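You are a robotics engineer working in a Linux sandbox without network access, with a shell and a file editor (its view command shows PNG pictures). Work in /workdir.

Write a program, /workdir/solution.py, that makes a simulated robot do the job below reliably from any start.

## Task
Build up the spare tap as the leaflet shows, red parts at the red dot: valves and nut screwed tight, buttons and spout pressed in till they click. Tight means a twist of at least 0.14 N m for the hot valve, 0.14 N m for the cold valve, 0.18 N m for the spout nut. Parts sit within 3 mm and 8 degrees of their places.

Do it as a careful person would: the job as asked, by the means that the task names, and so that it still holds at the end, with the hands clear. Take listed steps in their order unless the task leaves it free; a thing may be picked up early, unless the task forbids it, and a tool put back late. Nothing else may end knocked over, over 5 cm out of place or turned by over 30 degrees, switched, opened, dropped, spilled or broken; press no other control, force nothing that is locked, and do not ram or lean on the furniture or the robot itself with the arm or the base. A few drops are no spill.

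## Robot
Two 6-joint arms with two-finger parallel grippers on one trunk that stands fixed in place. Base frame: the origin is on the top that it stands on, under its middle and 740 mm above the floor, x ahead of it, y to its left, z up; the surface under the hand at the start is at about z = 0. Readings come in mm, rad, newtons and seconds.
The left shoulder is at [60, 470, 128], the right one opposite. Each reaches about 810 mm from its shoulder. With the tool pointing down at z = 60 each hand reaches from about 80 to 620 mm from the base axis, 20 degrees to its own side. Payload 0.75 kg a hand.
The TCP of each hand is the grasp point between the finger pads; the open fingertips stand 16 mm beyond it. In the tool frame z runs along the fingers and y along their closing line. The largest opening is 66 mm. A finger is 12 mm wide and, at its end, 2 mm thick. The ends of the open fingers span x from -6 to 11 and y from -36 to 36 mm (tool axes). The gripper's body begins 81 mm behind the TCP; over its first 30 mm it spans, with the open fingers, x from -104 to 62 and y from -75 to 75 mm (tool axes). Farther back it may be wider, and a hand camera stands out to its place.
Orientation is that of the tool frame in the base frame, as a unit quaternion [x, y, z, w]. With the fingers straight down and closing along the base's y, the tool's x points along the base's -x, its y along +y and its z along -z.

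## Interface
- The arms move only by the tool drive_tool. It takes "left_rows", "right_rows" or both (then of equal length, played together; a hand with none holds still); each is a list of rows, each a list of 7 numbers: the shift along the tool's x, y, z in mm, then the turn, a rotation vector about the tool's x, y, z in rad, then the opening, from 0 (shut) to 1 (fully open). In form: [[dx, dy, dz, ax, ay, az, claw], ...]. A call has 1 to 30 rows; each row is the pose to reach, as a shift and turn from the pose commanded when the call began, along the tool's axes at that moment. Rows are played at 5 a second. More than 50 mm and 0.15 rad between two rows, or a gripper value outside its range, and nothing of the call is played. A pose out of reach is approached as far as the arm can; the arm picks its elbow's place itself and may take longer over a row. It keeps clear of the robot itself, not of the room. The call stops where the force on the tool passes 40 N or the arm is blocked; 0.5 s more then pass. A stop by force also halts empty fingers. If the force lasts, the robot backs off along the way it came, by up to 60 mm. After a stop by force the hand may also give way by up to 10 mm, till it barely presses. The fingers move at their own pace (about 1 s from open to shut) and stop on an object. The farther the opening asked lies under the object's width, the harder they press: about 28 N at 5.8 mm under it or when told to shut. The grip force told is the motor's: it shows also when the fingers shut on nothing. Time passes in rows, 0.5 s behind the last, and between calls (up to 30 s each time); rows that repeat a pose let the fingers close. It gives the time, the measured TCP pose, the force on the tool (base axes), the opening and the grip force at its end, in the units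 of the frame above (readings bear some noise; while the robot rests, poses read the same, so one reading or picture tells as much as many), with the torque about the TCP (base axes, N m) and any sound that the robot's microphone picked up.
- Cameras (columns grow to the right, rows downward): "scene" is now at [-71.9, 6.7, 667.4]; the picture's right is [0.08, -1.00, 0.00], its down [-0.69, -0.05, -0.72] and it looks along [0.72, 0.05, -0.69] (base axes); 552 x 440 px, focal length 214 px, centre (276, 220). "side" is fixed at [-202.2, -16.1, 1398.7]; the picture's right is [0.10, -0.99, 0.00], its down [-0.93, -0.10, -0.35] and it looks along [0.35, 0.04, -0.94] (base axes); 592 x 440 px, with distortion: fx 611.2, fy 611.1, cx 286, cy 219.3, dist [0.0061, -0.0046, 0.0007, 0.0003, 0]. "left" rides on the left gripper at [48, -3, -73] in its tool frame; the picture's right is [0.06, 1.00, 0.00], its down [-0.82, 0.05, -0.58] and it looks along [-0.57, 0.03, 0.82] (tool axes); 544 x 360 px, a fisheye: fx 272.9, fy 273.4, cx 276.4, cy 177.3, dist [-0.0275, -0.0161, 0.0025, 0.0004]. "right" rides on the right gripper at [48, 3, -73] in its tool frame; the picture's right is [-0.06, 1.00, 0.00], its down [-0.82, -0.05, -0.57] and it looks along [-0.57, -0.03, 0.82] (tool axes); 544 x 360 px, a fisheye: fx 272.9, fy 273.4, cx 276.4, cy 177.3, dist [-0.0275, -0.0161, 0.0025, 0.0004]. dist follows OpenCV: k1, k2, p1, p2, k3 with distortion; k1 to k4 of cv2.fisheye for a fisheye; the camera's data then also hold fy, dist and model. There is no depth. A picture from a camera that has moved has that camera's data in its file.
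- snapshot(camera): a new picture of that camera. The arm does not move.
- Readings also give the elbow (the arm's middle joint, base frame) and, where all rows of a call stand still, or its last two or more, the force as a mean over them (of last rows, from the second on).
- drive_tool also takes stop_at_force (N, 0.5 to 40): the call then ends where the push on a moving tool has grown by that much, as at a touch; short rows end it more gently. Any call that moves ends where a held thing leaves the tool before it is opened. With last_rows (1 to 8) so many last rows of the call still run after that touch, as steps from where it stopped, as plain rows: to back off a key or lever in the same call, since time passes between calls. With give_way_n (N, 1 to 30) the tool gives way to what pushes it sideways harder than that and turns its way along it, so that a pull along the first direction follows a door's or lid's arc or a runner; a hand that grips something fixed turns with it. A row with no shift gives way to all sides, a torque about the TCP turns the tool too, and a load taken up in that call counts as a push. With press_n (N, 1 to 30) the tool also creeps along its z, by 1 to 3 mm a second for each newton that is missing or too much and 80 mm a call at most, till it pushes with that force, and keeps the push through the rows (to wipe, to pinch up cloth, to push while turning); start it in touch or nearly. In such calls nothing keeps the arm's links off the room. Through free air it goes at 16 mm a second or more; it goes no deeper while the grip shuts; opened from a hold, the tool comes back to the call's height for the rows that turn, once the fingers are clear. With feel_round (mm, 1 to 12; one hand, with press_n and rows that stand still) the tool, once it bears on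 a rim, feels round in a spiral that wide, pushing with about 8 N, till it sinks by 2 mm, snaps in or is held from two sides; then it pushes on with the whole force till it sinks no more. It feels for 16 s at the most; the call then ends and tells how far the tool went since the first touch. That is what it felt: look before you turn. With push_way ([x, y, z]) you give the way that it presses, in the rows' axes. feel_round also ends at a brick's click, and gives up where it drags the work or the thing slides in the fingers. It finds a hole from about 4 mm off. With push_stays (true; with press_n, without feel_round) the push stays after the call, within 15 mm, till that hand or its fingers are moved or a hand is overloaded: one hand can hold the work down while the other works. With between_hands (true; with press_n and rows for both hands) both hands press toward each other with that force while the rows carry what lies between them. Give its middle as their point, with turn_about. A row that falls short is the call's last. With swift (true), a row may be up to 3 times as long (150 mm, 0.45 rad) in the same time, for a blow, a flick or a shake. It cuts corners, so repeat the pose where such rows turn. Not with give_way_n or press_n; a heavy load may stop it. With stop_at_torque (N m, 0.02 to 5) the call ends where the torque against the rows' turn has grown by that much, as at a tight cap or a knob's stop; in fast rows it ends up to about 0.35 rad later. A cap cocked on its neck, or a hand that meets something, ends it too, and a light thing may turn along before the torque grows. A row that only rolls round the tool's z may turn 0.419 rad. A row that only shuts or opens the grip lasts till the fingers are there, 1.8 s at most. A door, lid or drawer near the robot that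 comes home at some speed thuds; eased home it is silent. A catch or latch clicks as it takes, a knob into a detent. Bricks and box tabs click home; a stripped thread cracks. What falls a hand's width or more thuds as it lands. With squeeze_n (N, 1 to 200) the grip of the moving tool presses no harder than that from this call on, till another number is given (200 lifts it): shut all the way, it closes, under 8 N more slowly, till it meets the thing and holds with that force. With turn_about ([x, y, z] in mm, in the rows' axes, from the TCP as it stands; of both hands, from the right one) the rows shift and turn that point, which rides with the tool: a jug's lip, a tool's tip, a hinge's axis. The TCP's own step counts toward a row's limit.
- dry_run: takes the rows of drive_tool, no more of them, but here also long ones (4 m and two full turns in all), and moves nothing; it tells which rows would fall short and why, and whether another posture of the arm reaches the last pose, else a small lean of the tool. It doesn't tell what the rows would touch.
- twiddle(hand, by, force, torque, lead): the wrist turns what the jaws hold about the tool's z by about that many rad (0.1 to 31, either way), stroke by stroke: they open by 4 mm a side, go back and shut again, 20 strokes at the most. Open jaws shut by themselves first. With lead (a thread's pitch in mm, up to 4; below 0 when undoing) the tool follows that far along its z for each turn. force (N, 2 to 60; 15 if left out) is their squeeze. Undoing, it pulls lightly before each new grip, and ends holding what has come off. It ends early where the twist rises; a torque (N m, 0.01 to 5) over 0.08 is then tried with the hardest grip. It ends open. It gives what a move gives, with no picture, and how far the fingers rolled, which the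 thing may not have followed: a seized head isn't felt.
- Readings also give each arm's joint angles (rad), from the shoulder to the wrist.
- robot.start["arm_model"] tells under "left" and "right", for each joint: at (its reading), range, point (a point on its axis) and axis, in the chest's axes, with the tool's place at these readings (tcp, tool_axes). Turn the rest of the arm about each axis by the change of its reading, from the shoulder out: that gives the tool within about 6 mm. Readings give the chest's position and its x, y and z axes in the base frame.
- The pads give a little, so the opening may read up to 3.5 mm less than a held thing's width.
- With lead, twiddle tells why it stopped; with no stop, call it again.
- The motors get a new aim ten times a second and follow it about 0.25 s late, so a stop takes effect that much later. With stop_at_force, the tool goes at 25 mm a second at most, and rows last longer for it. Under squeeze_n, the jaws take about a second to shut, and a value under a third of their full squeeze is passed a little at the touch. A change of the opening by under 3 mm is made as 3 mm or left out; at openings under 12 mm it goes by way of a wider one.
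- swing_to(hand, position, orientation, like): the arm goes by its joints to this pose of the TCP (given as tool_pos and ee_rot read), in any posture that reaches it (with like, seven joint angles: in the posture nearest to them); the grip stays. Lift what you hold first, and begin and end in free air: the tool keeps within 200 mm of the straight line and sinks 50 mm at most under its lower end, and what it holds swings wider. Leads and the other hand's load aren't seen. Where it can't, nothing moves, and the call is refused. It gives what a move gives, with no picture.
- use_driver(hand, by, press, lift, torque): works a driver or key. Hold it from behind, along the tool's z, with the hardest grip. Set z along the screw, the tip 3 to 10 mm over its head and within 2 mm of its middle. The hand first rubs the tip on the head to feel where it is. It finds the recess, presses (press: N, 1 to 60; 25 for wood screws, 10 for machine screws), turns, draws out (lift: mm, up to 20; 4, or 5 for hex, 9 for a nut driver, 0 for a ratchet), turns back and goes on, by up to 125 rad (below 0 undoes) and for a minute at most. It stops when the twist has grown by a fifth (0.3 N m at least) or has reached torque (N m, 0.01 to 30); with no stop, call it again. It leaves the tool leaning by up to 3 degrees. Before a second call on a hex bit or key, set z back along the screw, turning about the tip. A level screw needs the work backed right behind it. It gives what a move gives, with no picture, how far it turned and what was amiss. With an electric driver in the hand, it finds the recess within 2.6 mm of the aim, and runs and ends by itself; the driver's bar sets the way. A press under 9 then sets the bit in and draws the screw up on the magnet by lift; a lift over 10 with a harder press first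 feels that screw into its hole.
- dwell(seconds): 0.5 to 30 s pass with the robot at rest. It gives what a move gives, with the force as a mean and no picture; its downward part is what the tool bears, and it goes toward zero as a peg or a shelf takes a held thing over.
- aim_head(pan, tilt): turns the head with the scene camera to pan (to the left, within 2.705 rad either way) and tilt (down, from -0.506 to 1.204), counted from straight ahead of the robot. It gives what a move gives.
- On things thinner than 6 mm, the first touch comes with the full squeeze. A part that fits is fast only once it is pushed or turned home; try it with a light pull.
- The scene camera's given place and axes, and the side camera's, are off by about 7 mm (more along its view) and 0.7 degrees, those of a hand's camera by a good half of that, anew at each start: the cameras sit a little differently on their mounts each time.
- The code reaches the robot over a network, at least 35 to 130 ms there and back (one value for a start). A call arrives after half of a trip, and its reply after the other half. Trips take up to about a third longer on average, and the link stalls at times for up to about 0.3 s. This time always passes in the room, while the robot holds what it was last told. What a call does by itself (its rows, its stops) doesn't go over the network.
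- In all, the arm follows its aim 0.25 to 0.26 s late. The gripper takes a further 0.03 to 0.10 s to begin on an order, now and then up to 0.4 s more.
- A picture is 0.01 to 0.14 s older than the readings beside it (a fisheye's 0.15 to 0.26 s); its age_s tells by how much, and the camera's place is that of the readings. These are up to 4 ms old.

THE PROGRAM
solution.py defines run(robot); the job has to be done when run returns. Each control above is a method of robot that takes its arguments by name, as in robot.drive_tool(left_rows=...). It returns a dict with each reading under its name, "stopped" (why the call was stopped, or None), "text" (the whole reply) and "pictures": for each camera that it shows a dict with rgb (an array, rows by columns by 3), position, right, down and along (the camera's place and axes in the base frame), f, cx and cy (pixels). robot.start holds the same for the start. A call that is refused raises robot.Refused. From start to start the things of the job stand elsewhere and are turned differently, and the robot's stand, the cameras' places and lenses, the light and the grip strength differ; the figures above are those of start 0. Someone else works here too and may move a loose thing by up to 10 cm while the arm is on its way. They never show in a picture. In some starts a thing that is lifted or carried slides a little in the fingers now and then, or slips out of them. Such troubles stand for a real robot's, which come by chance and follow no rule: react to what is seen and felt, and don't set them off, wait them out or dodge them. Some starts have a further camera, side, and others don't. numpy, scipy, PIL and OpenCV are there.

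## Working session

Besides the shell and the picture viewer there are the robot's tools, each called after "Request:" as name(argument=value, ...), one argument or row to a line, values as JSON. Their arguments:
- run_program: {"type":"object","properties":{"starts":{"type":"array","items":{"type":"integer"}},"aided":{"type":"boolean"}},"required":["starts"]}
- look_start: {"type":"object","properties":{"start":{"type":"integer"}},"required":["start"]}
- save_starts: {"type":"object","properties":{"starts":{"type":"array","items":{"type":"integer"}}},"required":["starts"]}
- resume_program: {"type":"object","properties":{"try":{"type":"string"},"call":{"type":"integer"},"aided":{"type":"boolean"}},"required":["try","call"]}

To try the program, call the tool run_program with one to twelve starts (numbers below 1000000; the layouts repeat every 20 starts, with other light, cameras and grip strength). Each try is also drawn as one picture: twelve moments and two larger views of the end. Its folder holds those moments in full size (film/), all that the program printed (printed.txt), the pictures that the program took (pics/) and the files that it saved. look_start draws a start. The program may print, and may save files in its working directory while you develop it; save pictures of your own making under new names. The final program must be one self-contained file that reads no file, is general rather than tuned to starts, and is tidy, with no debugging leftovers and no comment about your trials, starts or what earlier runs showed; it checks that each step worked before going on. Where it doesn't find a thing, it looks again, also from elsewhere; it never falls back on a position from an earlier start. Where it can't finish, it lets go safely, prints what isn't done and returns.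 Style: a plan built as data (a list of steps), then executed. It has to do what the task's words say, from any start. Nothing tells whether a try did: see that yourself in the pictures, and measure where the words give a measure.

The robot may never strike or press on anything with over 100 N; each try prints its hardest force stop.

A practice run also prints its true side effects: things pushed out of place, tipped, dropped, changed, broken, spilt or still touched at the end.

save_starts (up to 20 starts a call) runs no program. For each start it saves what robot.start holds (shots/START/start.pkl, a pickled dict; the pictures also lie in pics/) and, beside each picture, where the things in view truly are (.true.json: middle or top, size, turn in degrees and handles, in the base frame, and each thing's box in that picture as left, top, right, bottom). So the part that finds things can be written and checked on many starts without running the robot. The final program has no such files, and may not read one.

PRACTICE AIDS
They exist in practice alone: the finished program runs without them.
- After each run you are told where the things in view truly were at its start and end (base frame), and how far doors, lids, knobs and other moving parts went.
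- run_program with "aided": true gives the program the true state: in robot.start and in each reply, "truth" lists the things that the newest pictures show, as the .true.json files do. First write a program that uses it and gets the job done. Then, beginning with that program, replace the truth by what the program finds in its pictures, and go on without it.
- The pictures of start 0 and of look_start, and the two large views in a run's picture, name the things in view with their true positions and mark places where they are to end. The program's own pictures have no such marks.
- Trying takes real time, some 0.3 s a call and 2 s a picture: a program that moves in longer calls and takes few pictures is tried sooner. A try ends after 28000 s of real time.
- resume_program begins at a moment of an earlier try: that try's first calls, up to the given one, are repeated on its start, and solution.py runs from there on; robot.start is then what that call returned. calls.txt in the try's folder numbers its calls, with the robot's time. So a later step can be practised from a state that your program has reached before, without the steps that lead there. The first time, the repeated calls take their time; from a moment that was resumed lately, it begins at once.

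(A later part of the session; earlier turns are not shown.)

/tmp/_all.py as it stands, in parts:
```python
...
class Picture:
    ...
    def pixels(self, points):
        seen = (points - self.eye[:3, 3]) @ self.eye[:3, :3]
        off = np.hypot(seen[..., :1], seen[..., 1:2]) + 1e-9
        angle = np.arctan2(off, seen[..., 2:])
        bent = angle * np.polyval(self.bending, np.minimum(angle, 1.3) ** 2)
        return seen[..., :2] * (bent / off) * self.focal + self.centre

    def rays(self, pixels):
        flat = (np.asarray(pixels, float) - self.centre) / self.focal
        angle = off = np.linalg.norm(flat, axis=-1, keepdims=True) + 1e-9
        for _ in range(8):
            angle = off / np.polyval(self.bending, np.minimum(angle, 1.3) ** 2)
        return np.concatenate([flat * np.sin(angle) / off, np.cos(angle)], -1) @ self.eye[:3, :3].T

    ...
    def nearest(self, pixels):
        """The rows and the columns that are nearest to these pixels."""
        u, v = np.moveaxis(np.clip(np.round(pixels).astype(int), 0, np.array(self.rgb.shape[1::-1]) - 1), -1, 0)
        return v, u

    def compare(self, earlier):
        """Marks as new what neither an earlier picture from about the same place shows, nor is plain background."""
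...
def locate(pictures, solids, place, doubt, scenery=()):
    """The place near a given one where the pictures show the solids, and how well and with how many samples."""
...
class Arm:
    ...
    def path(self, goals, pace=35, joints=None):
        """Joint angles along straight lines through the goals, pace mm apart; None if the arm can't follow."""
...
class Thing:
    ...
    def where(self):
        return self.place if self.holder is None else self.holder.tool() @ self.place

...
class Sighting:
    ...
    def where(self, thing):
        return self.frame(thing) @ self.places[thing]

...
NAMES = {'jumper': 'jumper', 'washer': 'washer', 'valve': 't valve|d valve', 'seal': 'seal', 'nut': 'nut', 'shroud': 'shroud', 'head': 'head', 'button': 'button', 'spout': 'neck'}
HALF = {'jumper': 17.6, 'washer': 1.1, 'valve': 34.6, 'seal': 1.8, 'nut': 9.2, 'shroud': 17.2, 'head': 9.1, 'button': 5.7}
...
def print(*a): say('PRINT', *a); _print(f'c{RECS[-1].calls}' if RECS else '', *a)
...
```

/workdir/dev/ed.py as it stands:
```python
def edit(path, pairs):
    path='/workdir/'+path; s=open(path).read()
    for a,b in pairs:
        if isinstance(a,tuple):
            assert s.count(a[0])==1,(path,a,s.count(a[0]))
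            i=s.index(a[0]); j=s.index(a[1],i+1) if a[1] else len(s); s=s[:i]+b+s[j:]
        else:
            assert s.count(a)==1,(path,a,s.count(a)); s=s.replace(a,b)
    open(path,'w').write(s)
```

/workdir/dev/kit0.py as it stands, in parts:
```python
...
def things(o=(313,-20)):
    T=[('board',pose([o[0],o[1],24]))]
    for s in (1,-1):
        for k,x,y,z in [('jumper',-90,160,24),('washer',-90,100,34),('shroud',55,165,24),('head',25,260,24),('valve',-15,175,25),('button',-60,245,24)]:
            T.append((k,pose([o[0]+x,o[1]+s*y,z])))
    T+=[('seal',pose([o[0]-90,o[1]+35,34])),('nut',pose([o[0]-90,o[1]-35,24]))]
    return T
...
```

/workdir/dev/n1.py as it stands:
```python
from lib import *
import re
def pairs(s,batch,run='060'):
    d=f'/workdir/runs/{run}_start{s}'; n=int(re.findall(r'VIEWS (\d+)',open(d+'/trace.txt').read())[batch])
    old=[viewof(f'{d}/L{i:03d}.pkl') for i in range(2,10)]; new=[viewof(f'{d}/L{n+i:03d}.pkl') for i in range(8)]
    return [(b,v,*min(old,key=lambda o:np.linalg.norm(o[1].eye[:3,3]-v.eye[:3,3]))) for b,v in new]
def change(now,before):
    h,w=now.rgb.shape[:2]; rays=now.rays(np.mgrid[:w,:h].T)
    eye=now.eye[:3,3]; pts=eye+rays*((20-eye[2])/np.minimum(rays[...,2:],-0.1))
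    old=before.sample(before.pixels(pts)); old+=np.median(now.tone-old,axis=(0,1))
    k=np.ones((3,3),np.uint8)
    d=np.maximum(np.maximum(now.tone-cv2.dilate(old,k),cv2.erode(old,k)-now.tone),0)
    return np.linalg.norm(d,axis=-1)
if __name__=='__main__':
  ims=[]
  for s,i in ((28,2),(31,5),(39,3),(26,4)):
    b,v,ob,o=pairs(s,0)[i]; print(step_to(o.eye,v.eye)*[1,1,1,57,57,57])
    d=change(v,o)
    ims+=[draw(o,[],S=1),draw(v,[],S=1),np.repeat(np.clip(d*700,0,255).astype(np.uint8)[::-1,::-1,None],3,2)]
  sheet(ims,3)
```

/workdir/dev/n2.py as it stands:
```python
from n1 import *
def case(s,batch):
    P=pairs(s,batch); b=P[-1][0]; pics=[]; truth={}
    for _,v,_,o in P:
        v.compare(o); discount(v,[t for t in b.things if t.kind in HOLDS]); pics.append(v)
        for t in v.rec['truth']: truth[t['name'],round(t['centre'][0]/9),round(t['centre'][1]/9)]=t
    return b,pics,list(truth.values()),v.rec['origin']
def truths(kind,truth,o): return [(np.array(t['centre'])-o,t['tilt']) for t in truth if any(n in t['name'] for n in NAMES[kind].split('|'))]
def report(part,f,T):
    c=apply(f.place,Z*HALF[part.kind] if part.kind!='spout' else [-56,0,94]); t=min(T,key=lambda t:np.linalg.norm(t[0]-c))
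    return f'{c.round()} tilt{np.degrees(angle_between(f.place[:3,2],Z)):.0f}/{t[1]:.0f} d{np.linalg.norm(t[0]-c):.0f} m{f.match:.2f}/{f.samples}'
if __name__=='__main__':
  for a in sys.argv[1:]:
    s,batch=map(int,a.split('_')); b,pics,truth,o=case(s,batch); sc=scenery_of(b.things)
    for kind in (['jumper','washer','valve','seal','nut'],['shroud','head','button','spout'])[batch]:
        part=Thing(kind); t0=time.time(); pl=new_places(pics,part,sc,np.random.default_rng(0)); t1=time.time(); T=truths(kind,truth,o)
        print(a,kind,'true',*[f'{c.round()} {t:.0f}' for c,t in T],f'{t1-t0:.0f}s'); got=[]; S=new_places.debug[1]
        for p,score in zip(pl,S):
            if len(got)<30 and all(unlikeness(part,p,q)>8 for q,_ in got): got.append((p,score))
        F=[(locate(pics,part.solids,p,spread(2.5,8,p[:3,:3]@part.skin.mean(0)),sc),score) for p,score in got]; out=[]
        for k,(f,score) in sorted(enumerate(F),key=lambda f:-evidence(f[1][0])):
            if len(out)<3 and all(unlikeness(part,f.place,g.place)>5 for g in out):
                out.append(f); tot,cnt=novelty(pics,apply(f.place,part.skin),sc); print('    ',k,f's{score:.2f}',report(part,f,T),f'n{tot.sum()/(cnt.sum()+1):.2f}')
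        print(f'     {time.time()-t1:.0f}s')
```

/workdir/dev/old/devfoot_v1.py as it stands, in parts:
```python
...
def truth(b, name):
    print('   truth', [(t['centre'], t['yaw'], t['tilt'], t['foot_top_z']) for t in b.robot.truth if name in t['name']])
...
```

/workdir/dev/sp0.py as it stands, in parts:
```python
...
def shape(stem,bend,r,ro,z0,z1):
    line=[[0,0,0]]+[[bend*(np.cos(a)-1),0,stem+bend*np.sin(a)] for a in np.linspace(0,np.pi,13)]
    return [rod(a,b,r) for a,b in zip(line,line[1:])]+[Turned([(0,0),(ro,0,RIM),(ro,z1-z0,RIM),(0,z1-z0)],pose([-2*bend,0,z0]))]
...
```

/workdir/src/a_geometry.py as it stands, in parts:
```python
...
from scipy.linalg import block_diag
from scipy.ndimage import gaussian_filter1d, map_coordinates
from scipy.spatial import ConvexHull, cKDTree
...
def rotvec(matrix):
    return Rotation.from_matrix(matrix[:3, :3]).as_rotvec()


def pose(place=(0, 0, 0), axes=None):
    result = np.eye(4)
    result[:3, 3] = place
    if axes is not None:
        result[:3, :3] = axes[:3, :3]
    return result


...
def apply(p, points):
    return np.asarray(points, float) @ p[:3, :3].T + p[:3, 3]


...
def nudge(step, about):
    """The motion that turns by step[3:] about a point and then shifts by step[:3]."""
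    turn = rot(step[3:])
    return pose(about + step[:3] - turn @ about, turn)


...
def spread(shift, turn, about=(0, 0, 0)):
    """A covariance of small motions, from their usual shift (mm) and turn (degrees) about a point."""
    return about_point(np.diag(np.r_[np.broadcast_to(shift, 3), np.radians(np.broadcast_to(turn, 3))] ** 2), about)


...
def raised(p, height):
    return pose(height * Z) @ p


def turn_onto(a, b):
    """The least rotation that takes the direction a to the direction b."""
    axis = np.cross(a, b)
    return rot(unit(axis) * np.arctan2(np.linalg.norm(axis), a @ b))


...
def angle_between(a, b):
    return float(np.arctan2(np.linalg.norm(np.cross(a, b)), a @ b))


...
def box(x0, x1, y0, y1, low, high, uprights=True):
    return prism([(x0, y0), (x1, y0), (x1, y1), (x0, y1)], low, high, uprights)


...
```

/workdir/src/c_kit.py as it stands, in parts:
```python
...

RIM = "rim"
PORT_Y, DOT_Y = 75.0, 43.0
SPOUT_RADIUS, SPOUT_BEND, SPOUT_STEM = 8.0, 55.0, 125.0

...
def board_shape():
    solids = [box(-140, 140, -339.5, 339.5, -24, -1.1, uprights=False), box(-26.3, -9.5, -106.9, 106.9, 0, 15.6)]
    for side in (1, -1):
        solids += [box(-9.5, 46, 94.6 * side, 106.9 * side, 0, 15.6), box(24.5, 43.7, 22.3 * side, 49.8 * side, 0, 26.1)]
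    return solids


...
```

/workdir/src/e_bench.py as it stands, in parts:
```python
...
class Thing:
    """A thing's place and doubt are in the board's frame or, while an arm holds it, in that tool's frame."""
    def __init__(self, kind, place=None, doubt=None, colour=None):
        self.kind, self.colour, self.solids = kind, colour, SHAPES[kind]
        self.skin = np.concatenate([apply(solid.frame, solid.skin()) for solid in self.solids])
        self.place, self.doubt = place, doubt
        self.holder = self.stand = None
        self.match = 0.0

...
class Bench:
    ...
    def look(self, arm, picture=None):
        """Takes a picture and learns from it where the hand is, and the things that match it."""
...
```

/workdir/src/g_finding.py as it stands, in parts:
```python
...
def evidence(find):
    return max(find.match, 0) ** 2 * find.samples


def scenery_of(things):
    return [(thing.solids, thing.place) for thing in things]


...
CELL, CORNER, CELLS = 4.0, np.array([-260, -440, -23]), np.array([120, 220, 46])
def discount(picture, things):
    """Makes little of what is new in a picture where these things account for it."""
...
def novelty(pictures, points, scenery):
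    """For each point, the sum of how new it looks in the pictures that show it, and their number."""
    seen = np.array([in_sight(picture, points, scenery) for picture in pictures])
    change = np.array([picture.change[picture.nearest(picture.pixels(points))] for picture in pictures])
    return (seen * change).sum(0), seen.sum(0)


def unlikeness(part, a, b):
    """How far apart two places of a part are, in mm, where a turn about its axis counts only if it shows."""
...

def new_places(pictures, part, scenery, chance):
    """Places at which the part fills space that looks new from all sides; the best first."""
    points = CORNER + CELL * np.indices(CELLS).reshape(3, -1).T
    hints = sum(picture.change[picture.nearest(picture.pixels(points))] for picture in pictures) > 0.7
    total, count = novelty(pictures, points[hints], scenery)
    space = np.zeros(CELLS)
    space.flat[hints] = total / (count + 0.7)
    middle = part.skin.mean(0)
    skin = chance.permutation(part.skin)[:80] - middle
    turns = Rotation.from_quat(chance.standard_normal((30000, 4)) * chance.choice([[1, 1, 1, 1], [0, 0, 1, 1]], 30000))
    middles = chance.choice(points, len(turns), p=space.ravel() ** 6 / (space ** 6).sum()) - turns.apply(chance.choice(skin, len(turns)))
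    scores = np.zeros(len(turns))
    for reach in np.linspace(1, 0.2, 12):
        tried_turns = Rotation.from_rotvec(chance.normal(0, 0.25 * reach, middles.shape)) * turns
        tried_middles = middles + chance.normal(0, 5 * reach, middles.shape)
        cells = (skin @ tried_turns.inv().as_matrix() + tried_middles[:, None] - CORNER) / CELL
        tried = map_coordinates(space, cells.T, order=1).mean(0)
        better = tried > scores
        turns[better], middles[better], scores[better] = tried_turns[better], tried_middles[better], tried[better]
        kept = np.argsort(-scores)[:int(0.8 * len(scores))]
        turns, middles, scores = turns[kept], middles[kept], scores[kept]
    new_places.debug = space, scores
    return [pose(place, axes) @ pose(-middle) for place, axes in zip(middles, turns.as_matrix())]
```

```bash
cd /workdir && export OMP_NUM_THREADS=1 OPENBLAS_NUM_THREADS=1 && python3 - <<'E'
import sys; sys.path.insert(0,'dev')
from ed import edit
edit('src/g_finding.py',[(("def new_places(",None),'''def distinct(part, places, apart, most):
    chosen = []
    for place in places:
        if len(chosen) < most and all(unlikeness(part, place, other) > apart for other in chosen):
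            chosen.append(place)
    return chosen


def new_lumps(pictures, scenery, most=5):
    """The biggest lumps of space that look new from all sides, each as a grid of how new its cells look."""
    points = CORNER + CELL * np.indices(CELLS).reshape(3, -1).T
    hints = sum(picture.change[picture.nearest(picture.pixels(points))] for picture in pictures) > 0.5
    total, count = novelty(pictures, points[hints], scenery)
    space = np.zeros(CELLS)
    space.flat[hints] = total / (count + 1)
    for _ in range(most):
        peak = np.unravel_index(gaussian_filter(space ** 3, 1).argmax(), CELLS)
        lumps, _ = label(maximum_filter(space, 3) > 0.6 * maximum_filter(space, 3)[peak])
        yield space * (lumps == lumps[peak])
        space[maximum_filter(lumps == lumps[peak], 5)] = 0


def filling_places(part, lump, chance):
    """Places at which the part lies most within a lump; the best first."""
    skin, weights = chance.permutation(part.skin)[:80] - part.middle, lump.ravel() ** 4 + 1e-12
    turns = Rotation.from_quat(chance.standard_normal((6000, 4)) * chance.choice([[1, 1, 1, 1], [0, 0, 1, 1]], 6000))
    cells = np.transpose(np.unravel_index(chance.choice(lump.size, 6000, p=weights / weights.sum()), CELLS))
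    middles, scores = CORNER + CELL * cells - turns.apply(chance.choice(skin, 6000)), np.zeros(6000)
    for reach in np.linspace(1, 0.2, 12):
        new_turns = Rotation.from_rotvec(chance.normal(0, 0.2 * reach, middles.shape)) * turns
        new_middles = middles + chance.normal(0, 4 * reach, middles.shape)
        cells = (skin @ new_turns.inv().as_matrix() + new_middles[:, None] - CORNER) / CELL
        new_scores = map_coordinates(lump, cells.T, order=1).mean(0)
        better = new_scores > scores
        turns[better], middles[better], scores[better] = new_turns[better], new_middles[better], new_scores[better]
        kept = np.argsort(-scores)[:int(0.85 * len(scores))]
        turns, middles, scores = turns[kept], middles[kept], scores[kept]
    return [pose(middle, axes) @ pose(-part.middle) for middle, axes in zip(middles, turns.as_matrix())]


def laid_down(part, place):
    """The place where the part comes to rest on the board or the table, if it turns but little."""
    faces = ConvexHull(part.skin - part.middle).equations
    normals, middle = faces[:, :3] @ place[:3, :3].T, apply(place, part.middle)
    normal = normals[np.argmax(faces[:, 3] - 200 * np.maximum(normals[:, 2], -0.92))]
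    place = nudge(np.r_[0, 0, 0, rotvec(turn_onto(normal, -Z))], middle) @ place
    return raised(place, (0 if (abs(middle[:2]) < BOARD).all() else TABLE) - apply(place, part.skin)[:, 2].min())


def fits_near(pictures, part, places, scenery):
    """Fits the part near each place, both freely and at rest on the ground, which counts for more; the best first."""
    def fit(place, shift, turn):
        return locate(pictures, part.solids, place, spread(shift, turn, place[:3, :3] @ part.middle), scenery)

    rough = sorted((fit(place, 2.5, 8) for place in places), key=evidence, reverse=True)
    places = distinct(part, [find.place for find in rough], 4, 8)
    free = [fit(place, 1, 4) for place in places]
    laid = [fit(place, [2.5, 2.5, 0.2], [0.2, 0.2, 6]) for place in distinct(part, [laid_down(part, place) for place in places], 4, 8)]
    return sorted(free + [find._replace(samples=1.4 * find.samples) for find in laid], key=evidence, reverse=True)
''')])
edit('src/a_geometry.py',[("gaussian_filter1d, map_coordinates","gaussian_filter, gaussian_filter1d, label, map_coordinates, maximum_filter")])
edit('src/c_kit.py',[('RIM = "rim"\n','RIM = "rim"\nBOARD, TABLE = (140, 339.5), -24.0  # half the board\'s size, and the height of the table under it\n'),
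 ("box(-140, 140, -339.5, 339.5, -24, -1.1, uprights=False), box","box(-BOARD[0], BOARD[0], -BOARD[1], BOARD[1], TABLE, -1.1, uprights=False),\n              box")])
edit('src/e_bench.py',[("        self.place, self.doubt = place, doubt\n","        self.middle = self.skin.mean(0)\n        self.place, self.doubt = place, doubt\n")])
edit('dev/n2.py',[(("    for kind in (['jumper'",None),'''    t0=time.time(); L=list(new_lumps(pics,sc,10)); print(a,'lumps',*[f'{CORNER+CELL*np.array(np.unravel_index(l.argmax(),CELLS))} {l.max():.2f}' for l in L],f'{time.time()-t0:.0f}s')
    for kind in (['jumper','washer','valve','seal','nut'],['shroud','head','button','spout'])[batch]:
        part=Thing(kind); T=truths(kind,truth,o)
        for c,tilt in T:
            if any(t.kind==kind and np.linalg.norm(t.place[:2,3]-c[:2])<5 for t in b.things): continue
            near=lambda l: (l*np.exp(-np.linalg.norm(CORNER+CELL*np.moveaxis(np.indices(CELLS),0,-1)-c,axis=-1)/(60 if kind=='spout' else 20))).max()
            k=int(np.argmax([near(l) for l in L])); t1=time.time()
            F=fits_near(pics,part,distinct(part,filling_places(part,L[k],np.random.default_rng(0)),8,24),sc)
            G=[f for f in F if unlikeness(part,f.place,F[0].place)>5]; tot,cnt=novelty(pics,apply(F[0].place,part.skin),sc)
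            print('  ',kind,k,report(part,F[0],[(c,tilt)]),f'n{tot.sum()/(cnt.sum()+1):.2f} | 2nd {evidence(G[0])/evidence(F[0]):.1f}',report(part,G[0],[(c,tilt)]).split(']')[1],f'{time.time()-t1:.0f}s')
'''),("/{f.samples}","/{f.samples:.0f}")])
E
cd dev; (python3 n2.py 26_0 26_1 31_0 31_1 > /tmp/a.txt 2>&1 & python3 n2.py 28_0 28_1 39_0 39_1 > /tmp/b.txt 2>&1; wait); cat /tmp/a.txt /tmp/b.txt | sed 's/\. / /g; s/\.\]/]/g; s/  */ /g'
```

```text
 26_0 lumps [-92 -12 1] 0.86 [-20 164 13] 0.86 [ 4 64 57] 0.88 [ 48 -124 5] 0.88 [-44 -72 1] 0.88 [ -16 -184 13] 0.86 [ 0 -4 65] 0.86 [-24 24 129] 0.75 [ -4 60 153] 0.75 [-80 -92 9] 0.83 3s
 jumper 2 [10 73 92] tilt13/0 d38 m0.13/201 n0.96 | 2nd 0.7 tilt165/0 d23 m0.13/146 3s
 jumper 4 [ -48 -120 18] tilt0/0 d1 m0.22/294 n0.94 | 2nd 0.2 tilt42/0 d8 m0.10/211 2s
 washer 9 [-139 -34 14] tilt85/0 d141 m0.29/148 n0.22 | 2nd 1.0 tilt85/0 d132 m0.29/150 2s
 washer 4 [-41 -83 1] tilt0/0 d1 m0.23/399 n0.91 | 2nd 0.2 tilt85/0 d35 m0.10/379 2s
 valve 2 [10 75 90] tilt0/0 d1 m0.17/238 n0.91 | 2nd 0.4 tilt172/0 d29 m0.12/170 3s
 valve 3 [ 64 -138 11] tilt98/99 d1 m0.20/286 n0.74 | 2nd 0.4 tilt101/99 d3 m0.15/219 3s
 seal 6 [ 8 1 66] tilt17/23 d1 m0.13/141 n0.74 | 2nd 0.4 tilt154/23 d4 m0.07/172 1s
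 nut 0 [-77 -4 9] tilt0/0 d1 m0.22/652 n0.89 | 2nd 0.7 tilt177/0 d11 m0.34/179 2s
 26_1 lumps [-92 -8 1] 0.86 [ 32 -148 21] 0.88 [ 4 64 57] 0.88 [ 28 144 37] 0.88 [-40 -72 1] 0.88 [ 88 -240 73] 0.75 [-24 24 129] 0.75 [ 8 -204 145] 0.75 [-80 -92 9] 0.82 [-100 36 9] 0.64 3s
 shroud 3 [-28 136 15] tilt123/0 d75 m0.14/156 n0.76 | 2nd 0.9 tilt103/0 d74 m0.12/193 3s
 shroud 1 [ 52 -161 23] tilt132/0 d26 m0.09/288 n0.84 | 2nd 0.9 tilt131/0 d27 m0.08/329 2s
 head 3 [-18 131 9] tilt0/180 d1 m0.23/686 n0.94 | 2nd 0.8 tilt179/180 d5 m0.29/371 3s
 head 1 [ 52 -164 24] tilt80/0 d78 m0.12/314 n0.82 | 2nd 0.6 tilt113/0 d87 m0.09/365 3s
 button 3 [-17 113 8] tilt89/0 d139 m0.18/134 n0.91 | 2nd 1.0 tilt89/0 d139 m0.18/133 1s
 button 1 [ 39 -155 15] tilt148/0 d134 m0.11/120 n0.92 | 2nd 1.0 tilt11/0 d135 m0.11/134 1s
 spout 1 [117 -70 11] tilt65/65 d1 m0.22/496 n0.80 | 2nd 0.6 tilt63/65 d4 m0.18/428 6s
 31_0 lumps [ -16 -184 17] 0.86 [-20 168 13] 0.83 [ 8 80 49] 0.86 [ -80 -136 1] 0.83 [-72 -20 9] 0.85 [ 0 -84 57] 0.88 [-52 4 1] 0.86 [-92 -88 13] 0.80 [ -56 -132 153] 0.74 [-48 116 153] 0.52 3s
 jumper 2 [12 68 83] tilt6/0 d30 m0.12/164 n0.92 | 2nd 1.0 tilt164/0 d22 m0.13/131 3s
 jumper 3 [ -68 -131 7] tilt101/101 d1 m0.16/274 n0.96 | 2nd 0.9 tilt88/101 d3 m0.15/277 2s
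 washer 6 [-43 10 0] tilt23/0 d103 m0.21/206 n0.79 | 2nd 0.9 tilt0/0 d103 m0.13/428 1s
 washer 5 [ 9 -74 55] tilt18/0 d3 m0.10/217 n0.87 | 2nd 0.9 tilt174/0 d3 m0.08/301 2s
 valve 2 [10 75 89] tilt1/0 d1 m0.17/222 n0.91 | 2nd 0.3 tilt22/0 d3 m0.10/224 3s
 valve 0 [ -1 -143 35] tilt0/1 d1 m0.16/400 n0.94 | 2nd 0.1 tilt23/1 d3 m0.07/263 2s
 seal 6 [-44 10 2] tilt0/0 d1 m0.31/246 n0.97 | 2nd 0.4 tilt29/0 d2 m0.25/141 1s
 nut 4 [-78 -31 9] tilt0/0 d1 m0.21/619 n0.67 | 2nd 0.5 tilt19/0 d2 m0.17/436 2s
 31_1 lumps [ -16 -184 13] 0.86 [ 4 -80 53] 0.88 [-20 172 13] 0.83 [ -80 -136 1] 0.83 [-68 -32 1] 0.86 [ 96 -236 57] 0.80 [-56 12 1] 0.86 [-56 124 145] 0.75 [-92 -88 9] 0.80 [-128 -300 1] 0.50 3s
 shroud 1 [ 88 -126 26] tilt118/0 d289 m0.16/147 n0.91 | 2nd 1.0 tilt70/0 d292 m0.11/304 2s
 shroud 1 [ 88 -126 26] tilt118/90 d8 m0.16/147 n0.91 | 2nd 1.0 tilt70/90 d6 m0.11/304 2s
 head 1 [ 88 -118 42] tilt124/137 d247 m0.09/325 n0.94 | 2nd 0.8 tilt35/137 d253 m0.07/371 3s
 head 1 [ 88 -118 42] tilt124/0 d159 m0.09/325 n0.94 | 2nd 0.8 tilt35/0 d152 m0.07/371 3s
 button 2 [-15 175 6] tilt180/0 d82 m0.36/74 n0.99 | 2nd 0.9 tilt6/0 d83 m0.35/69 1s
 button 9 [-117 -298 9] tilt136/0 d4 m0.33/34 n0.97 | 2nd 0.9 tilt148/0 d22 m0.36/27 1s
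 spout 1 [ 96 -62 63] tilt122/88 d36 m0.11/636 n0.74 | 2nd 0.6 tilt61/88 d26 m0.11/356 6s
 28_0 lumps [-16 -96 17] 0.88 [-36 16 1] 0.88 [-20 180 13] 0.86 [16 76 49] 0.89 [-88 88 149] 0.67 [-76 -28 93] 0.60 [-100 36 9] 0.78 [-76 136 153] 0.53 [ -80 -108 9] 0.73 [-52 -72 145] 0.67 3s
 jumper 3 [13 78 39] tilt168/0 d16 m0.29/90 n0.80 | 2nd 0.7 tilt5/0 d11 m0.14/252 3s
 jumper 0 [ -10 -131 12] tilt132/0 d39 m0.18/185 n0.97 | 2nd 1.0 tilt119/0 d41 m0.15/267 2s
 washer 6 [-92 40 3] tilt47/0 d61 m0.13/181 n0.19 | 2nd 0.9 tilt81/0 d71 m0.16/102 1s
 washer 0 [ -8 -124 14] tilt85/0 d68 m0.13/395 n0.95 | 2nd 0.8 tilt58/0 d70 m0.13/319 2s
 valve 2 [-72 196 11] tilt98/99 d1 m0.28/294 n0.97 | 2nd 0.2 tilt69/99 d33 m0.11/353 3s
 valve 0 [ -12 -113 22] tilt69/64 d3 m0.22/402 n0.95 | 2nd 0.8 tilt62/64 d3 m0.23/286 3s
 seal 1 [-47 16 2] tilt0/0 d0 m0.33/246 n0.98 | 2nd 0.1 tilt73/0 d29 m0.15/106 2s
 nut 1 [-71 -12 9] tilt0/0 d0 m0.23/652 n0.77 | 2nd 0.6 tilt174/0 d11 m0.34/181 2s
 28_1 lumps [-20 -28 61] 0.89 [ 20 120 37] 0.88 [ 92 -236 69] 0.75 [ 12 -256 13] 0.82 [ 156 -136 -23] 0.67 [-92 52 117] 0.74 [ 36 -52 9] 0.67 [-44 140 125] 0.60 [ 60 -164 1] 0.58 [ 20 28 121] 0.64 3s
 shroud 1 [ 40 130 23] tilt132/0 d36 m0.13/309 n0.76 | 2nd 0.8 tilt90/0 d36 m0.10/461 3s
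 shroud 0 [ -17 -125 19] tilt90/90 d405 m0.13/330 n0.89 | 2nd 1.0 tilt39/90 d408 m0.12/384 2s
 head 1 [-71 180 20] tilt103/17 d111 m0.13/262 n0.95 | 2nd 0.6 tilt117/17 d108 m0.10/287 3s
 head 3 [ 22 -257 9] tilt0/0 d1 m0.26/666 n0.21 | 2nd 0.1 tilt74/0 d21 m0.14/323 3s
 button 1 [-59 172 17] tilt25/0 d71 m0.14/110 n0.99 | 2nd 0.9 tilt89/0 d65 m0.12/129 1s
 button 3 [ 6 -266 9] tilt139/0 d69 m0.24/123 n0.32 | 2nd 0.6 tilt45/0 d69 m0.22/97 1s
 spout 0 [57 -1 36] tilt66/75 d19 m0.14/596 n0.67 | 2nd 0.5 tilt74/75 d103 m0.09/649 6s
 39_0 lumps [ 4 64 57] 0.89 [ -20 -180 17] 0.86 [-16 168 13] 0.86 [ -80 -240 1] 0.80 [ 4 12 65] 0.86 [-24 20 113] 0.70 [-88 -88 13] 0.80 [-100 36 9] 0.78 [ -4 -4 145] 0.50 [ -12 -132 117] 0.48 3s
 jumper 0 [10 75 93] tilt1/0 d39 m0.13/272 n0.95 | 2nd 0.9 tilt23/0 d37 m0.12/276 3s
 jumper 3 [ -86 -238 18] tilt0/0 d1 m0.24/144 n0.94 | 2nd 0.4 tilt15/0 d4 m0.18/95 2s
 washer 7 [-93 36 1] tilt121/0 d65 m0.16/125 n0.20 | 2nd 0.8 tilt85/0 d71 m0.10/232 1s
 washer 1 [ -2 -125 32] tilt48/12 d53 m0.11/324 n0.95 | 2nd 0.9 tilt90/12 d64 m0.10/316 2s
 valve 0 [10 75 89] tilt0/0 d0 m0.21/303 n0.91 | 2nd 0.3 tilt175/0 d28 m0.13/202 3s
 valve 1 [ -1 -126 35] tilt0/0 d1 m0.18/391 n0.95 | 2nd 0.1 tilt27/0 d4 m0.08/254 2s
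 seal 4 [ 4 3 65] tilt2/0 d1 m0.12/194 n0.71 | 2nd 0.5 tilt133/0 d56 m0.19/38 1s
 nut 6 [ -99 -107 8] tilt144/0 d72 m0.14/122 n0.12 | 2nd 1.0 tilt92/0 d72 m0.12/164 2s
 39_1 lumps [ 4 68 57] 0.89 [136 -16 1] 0.80 [ -84 -236 1] 0.80 [ 92 -232 69] 0.75 [-64 244 13] 0.80 [-36 -16 157] 0.67 [-32 108 157] 0.65 [-80 -92 9] 0.82 [-80 36 13] 0.77 [ 56 -148 1] 0.57 3s
 shroud 0 [ 14 129 15] tilt90/0 d63 m0.10/327 n0.84 | 2nd 1.0 tilt84/0 d63 m0.12/236 3s
 shroud 0 [ 14 129 15] tilt90/90 d327 m0.10/327 n0.84 | 2nd 1.0 tilt84/90 d331 m0.12/236 2s
 head 0 [ 21 141 9] tilt0/0 d1 m0.30/749 n0.93 | 2nd 0.6 tilt178/0 d8 m0.31/395 3s
 head 0 [ 21 141 9] tilt0/0 d400 m0.30/749 n0.93 | 2nd 0.6 tilt178/0 d400 m0.31/395 3s
 button 4 [-56 240 6] tilt180/0 d1 m0.37/122 n0.61 | 2nd 1.0 tilt0/0 d1 m0.37/123 1s
 button 2 [ -88 -237 9] tilt139/0 d30 m0.20/55 n0.94 | 2nd 0.7 tilt0/0 d28 m0.13/78 1s
 spout 0 [ 67 -21 29] tilt47/47 d1 m0.21/748 n0.79 | 2nd 0.4 tilt2/47 d21 m0.17/433 7s
```

```bash
cd /workdir && export OMP_NUM_THREADS=1 OPENBLAS_NUM_THREADS=1 && python3 - <<'E'
import sys; sys.path.insert(0,'dev')
from ed import edit
edit('src/g_finding.py',[(("def new_lumps(","def filling_places("),'''def new_lumps(pictures, scenery, size):
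    """Lumps of space, up to a size, that look new from all sides. Each is a grid of how new its cells look."""
    points = CORNER + CELL * np.indices(CELLS).reshape(3, -1).T
    hints = sum(picture.change[picture.nearest(picture.pixels(points))] for picture in pictures) > 0.5
    total, count = novelty(pictures, points[hints], scenery)
    space = np.zeros(CELLS)
    space.flat[hints] = total / (count + 1)
    for _ in range(4):
        peak = points[gaussian_filter(space ** 4, 0.7).argmax()]
        distance = np.linalg.norm(points - peak, axis=1).reshape(CELLS)
        yield space * (distance < size)
        space[distance < 0.8 * size] = 0


'''),(("def fits_near(",None),'''def fits_near(pictures, part, places, scenery):
    """Fits the part near each place, both freely and at rest on the ground, which counts for more; the best first."""
    def fit(place, shift, turn):
        return locate(pictures, part.solids, place, spread(shift, turn, place[:3, :3] @ part.middle), scenery)

    rough = sorted((fit(place, 2.5, 8) for place in places), key=evidence, reverse=True)
    places = distinct(part, [find.place for find in rough], 4, 8)
    free = [fit(place, 1, 4) for place in places]
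    places = distinct(part, [laid_down(part, place) for place in places], 4, 8)
    laid = [fit(place, [2.5, 2.5, 0.2], [0.2, 0.2, 6]) for place in places]
    return sorted(free + [find._replace(samples=1.4 * find.samples) for find in laid], key=evidence, reverse=True)


def leads(pictures, part, scenery, chance):
    """For each new lump, the ways in which it may be the part; the most likely lump first."""
    def promise(finds):
        total, count = novelty(pictures, apply(finds[0].place, part.skin), scenery)
        return evidence(finds[0]) * (total.sum() / (count.sum() + 1)) ** 2

    lumps = new_lumps(pictures, scenery, np.linalg.norm(np.ptp(part.skin, axis=0)) + 10)
    places = [distinct(part, filling_places(part, lump, chance), 8, 24) for lump in lumps]
    return sorted((fits_near(pictures, part, some, scenery) for some in places), key=promise, reverse=True)
''')])
open('dev/n2.py','w').write('''from n1 import *
def case(s,batch):
    P=pairs(s,batch); b=P[-1][0]; pics=[]; truth={}
    for _,v,_,o in P:
        v.compare(o); discount(v,b.things[2:]); v.change0=v.change.copy(); pics.append(v)
        for t in v.rec['truth']: truth[t['name'],round(t['centre'][0]/9),round(t['centre'][1]/9)]=t
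    o=v.rec['origin']; loose=[]
    for t in truth.values():
        kind=[k for k in NAMES if any(n in t['name'] for n in NAMES[k].split('|'))]; c=np.array(t['centre'])-o
        if kind and not any(x.kind==kind[0] and np.linalg.norm(apply(x.place,x.middle)[:2]-c[:2])<(40 if x.kind=='spout' else 5) for x in b.things): loose.append((kind[0],c,t['tilt'],t))
    return b,pics,loose
def blob(v,kind,c):
    r={'valve':40,'spout':110,'head':32,'button':13,'seal':15,'washer':17}.get(kind,27); rays=v.rays(np.indices(v.rgb.shape[1::-1]).T)
    return np.linalg.norm(np.cross(rays,c-v.eye[:3,3]),axis=-1)<r
def only(pics,loose,k):
    for v in pics:
        m=np.any([blob(v,*l[:2]) for l in loose],0)&~blob(v,*loose[k][:2]); v.change=v.change0*np.where(m,0.4,1).astype(np.float32); v.maps={}
def report(part,f,c0):
    c=apply(f.place,Z*HALF[part.kind] if part.kind!='spout' else [-56,0,94])
    return f't{np.degrees(angle_between(f.place[:3,2],Z)):.0f} d{np.linalg.norm(c0-c):.0f} m{f.match:.2f}/{f.samples:.0f}'
if __name__=='__main__':
  for a in sys.argv[1:]:
    s,batch=map(int,a.split('_')); b,pics,loose=case(s,batch); sc=scenery_of(b.things)
    for k,(kind,c,tilt,_) in enumerate(loose):
        if kind not in (['jumper','washer','valve','seal','nut'],['shroud','head','button','spout'])[batch]: continue
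        crowd=[l[0] for l in loose if l[1] is not c and np.linalg.norm((l[1]-c)[:2])<(25 if l[0]!='spout' else 60) and HALF.get(l[0],99)>HALF.get(kind,99)]
        if crowd: continue
        part=Thing(kind); only(pics,loose,k); t0=time.time(); L=leads(pics,part,sc,np.random.default_rng(0))
        print(a,kind,c.round().astype(int),f'{tilt:.0f}:',report(part,L[0][0],c),'|',report(part,L[1][0],c),f'{time.time()-t0:.0f}s')
''')
E
cd dev; (python3 n2.py 26_0 26_1 31_0 31_1 > /tmp/a.txt 2>&1 & python3 n2.py 28_0 28_1 39_0 39_1 > /tmp/b.txt 2>&1; wait); cat /tmp/a.txt /tmp/b.txt | sed 's/  */ /g'
```

```text
 26_0 washer [-90 99 11] 0: t0 d189 m0.23/403 | t85 d136 m0.29/148 9s
 26_0 jumper [ -48 -121 18] 0: t0 d1 m0.22/290 | t101 d25 m0.09/290 10s
 26_0 washer [-41 -84 1] 0: t0 d1 m0.23/393 | t85 d129 m0.29/148 9s
 26_0 seal [ 7 1 66] 23: t160 d1 m0.15/161 | t88 d153 m0.43/22 8s
 26_0 valve [10 75 89] 0: t1 d0 m0.18/239 | t21 d144 m0.09/243 14s
 26_0 valve [ 63 -138 11] 99: t98 d1 m0.20/286 | t14 d87 m0.08/205 13s
 26_0 nut [-77 -5 9] 0: t0 d1 m0.22/652 | t78 d92 m0.14/231 11s
 26_1 shroud [ 45 151 17] 0: t0 d1 m0.27/497 | t146 d401 m0.20/101 11s
 26_1 head [-17 131 9] 180: t0 d1 m0.23/686 | t34 d344 m0.10/521 13s
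 26_1 shroud [ 60 -185 17] 0: t0 d1 m0.31/379 | t0 d336 m0.27/497 10s
 26_1 head [ 16 -231 9] 0: t0 d1 m0.28/741 | t81 d347 m0.12/292 12s
 26_1 button [-60 245 6] 0: t89 d165 m0.16/105 | t168 d519 m0.32/50 7s
 26_1 button [ -59 -245 6] 0: t89 d369 m0.16/105 | t168 d172 m0.32/50 7s
 26_1 spout [117 -70 11] 65: t65 d3 m0.16/440 | t47 d265 m0.33/119 24s
 31_0 washer [-89 101 11] 0: t147 d133 m0.13/259 | t37 d200 m0.16/149 9s
 31_0 jumper [ -68 -131 7] 101: t101 d1 m0.18/272 | t19 d99 m0.17/218 10s
 31_0 washer [ 11 -75 57] 0: t21 d2 m0.10/259 | t43 d117 m0.15/136 10s
 31_0 seal [-43 10 2] 0: t0 d1 m0.31/246 | t107 d49 m0.16/98 7s
 31_0 valve [11 75 89] 0: t1 d1 m0.18/221 | t0 d225 m0.17/393 12s
 31_0 valve [ 0 -143 35] 1: t0 d1 m0.17/399 | t32 d140 m0.13/209 12s
 31_0 nut [-77 -31 9] 0: t0 d1 m0.21/619 | t0 d10 m0.06/601 10s
 31_1 shroud [ 54 161 17] 0: t90 d294 m0.14/284 | t26 d235 m0.13/350 9s
 31_1 head [ 14 117 19] 137: t138 d5 m0.28/324 | t121 d256 m0.10/327 12s
 31_1 shroud [ 90 -130 19] 90: t90 d1 m0.14/290 | t26 d199 m0.12/342 9s
 31_1 head [ 24 -260 9] 0: t59 d144 m0.07/336 | t54 d265 m0.07/536 12s
 31_1 button [-59 244 6] 0: t0 d341 m0.17/63 | t36 d534 m0.19/71 6s
 31_1 button [-116 -300 6] 0: t138 d4 m0.35/34 | t0 d206 m0.17/63 6s
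 31_1 spout [111 -60 30] 88: t90 d2 m0.19/654 | t42 d153 m0.04/599 21s
 28_0 jumper [10 74 54] 0: t171 d16 m0.28/85 | t0 d89 m0.15/351 12s
 28_0 washer [-90 101 11] 0: t166 d95 m0.20/139 | t85 d83 m0.11/360 10s
 28_0 jumper [ -47 -121 18] 0: t0 d1 m0.24/293 | t0 d136 m0.15/351 11s
 28_0 washer [ 10 -75 57] 0: t5 d1 m0.11/235 | t20 d120 m0.20/190 10s
 28_0 seal [-47 16 2] 0: t0 d0 m0.34/244 | t180 d0 m0.33/230 9s
 28_0 valve [-71 195 11] 99: t98 d1 m0.28/294 | t92 d29 m0.06/342 14s
 28_0 valve [ -12 -115 24] 64: t69 d3 m0.20/407 | t98 d317 m0.27/290 14s
 28_0 nut [-71 -12 9] 0: t0 d0 m0.23/650 | t89 d77 m0.28/162 11s
 28_1 shroud [ 63 157 17] 0: t0 d0 m0.29/430 | t30 d212 m0.13/371 10s
 28_1 head [ 29 133 12] 17: t18 d1 m0.29/549 | t125 d19 m0.07/524 13s
 28_1 shroud [363 14 -5] 90: t12 d433 m0.15/353 | t130 d332 m0.11/288 8s
 28_1 head [ 23 -257 9] 0: t111 d7 m0.17/344 | t33 d267 m0.06/755 12s
 28_1 button [-58 242 6] 0: t0 d226 m0.18/183 | t95 d167 m0.16/85 7s
 28_1 button [ -60 -245 6] 0: t0 d261 m0.18/183 | t89 d246 m0.15/154 7s
 28_1 spout [ 65 -16 43] 75: t72 d7 m0.13/725 | t51 d111 m0.05/710 24s
 39_0 washer [-90 100 11] 0: t31 d214 m0.11/224 | t85 d68 m0.11/319 10s
 39_0 jumper [ -86 -239 18] 0: t0 d1 m0.24/143 | t16 d49 m0.12/81 9s
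 39_0 washer [ 13 -81 59] 12: t12 d1 m0.13/260 | t85 d152 m0.12/321 10s
 39_0 seal [ 3 3 65] 0: t2 d1 m0.12/194 | t110 d89 m0.16/61 7s
 39_0 valve [10 75 89] 0: t0 d0 m0.21/308 | t0 d208 m0.17/386 12s
 39_0 valve [ -1 -126 35] 0: t0 d1 m0.17/388 | t80 d61 m0.08/312 12s
 39_0 nut [-88 -36 9] 0: t0 d1 m0.25/595 | t14 d118 m0.12/395 10s
 39_1 shroud [ 62 170 17] 0: t0 d1 m0.31/442 | t90 d369 m0.17/402 9s
 39_1 head [ 21 140 9] 0: t0 d1 m0.30/749 | t82 d97 m0.09/360 12s
 39_1 shroud [ 26 -197 19] 90: t90 d1 m0.15/414 | t79 d102 m0.27/95 9s
 39_1 head [ 23 -259 9] 0: t48 d100 m0.17/177 | t51 d41 m0.08/395 12s
 39_1 button [-56 240 6] 0: t0 d1 m0.37/125 | t89 d422 m0.18/112 7s
 39_1 button [ -60 -246 6] 0: t180 d102 m0.12/130 | t17 d174 m0.36/45 7s
 39_1 spout [ 67 -20 30] 47: t47 d1 m0.21/756 | t130 d114 m0.09/587 20s
```

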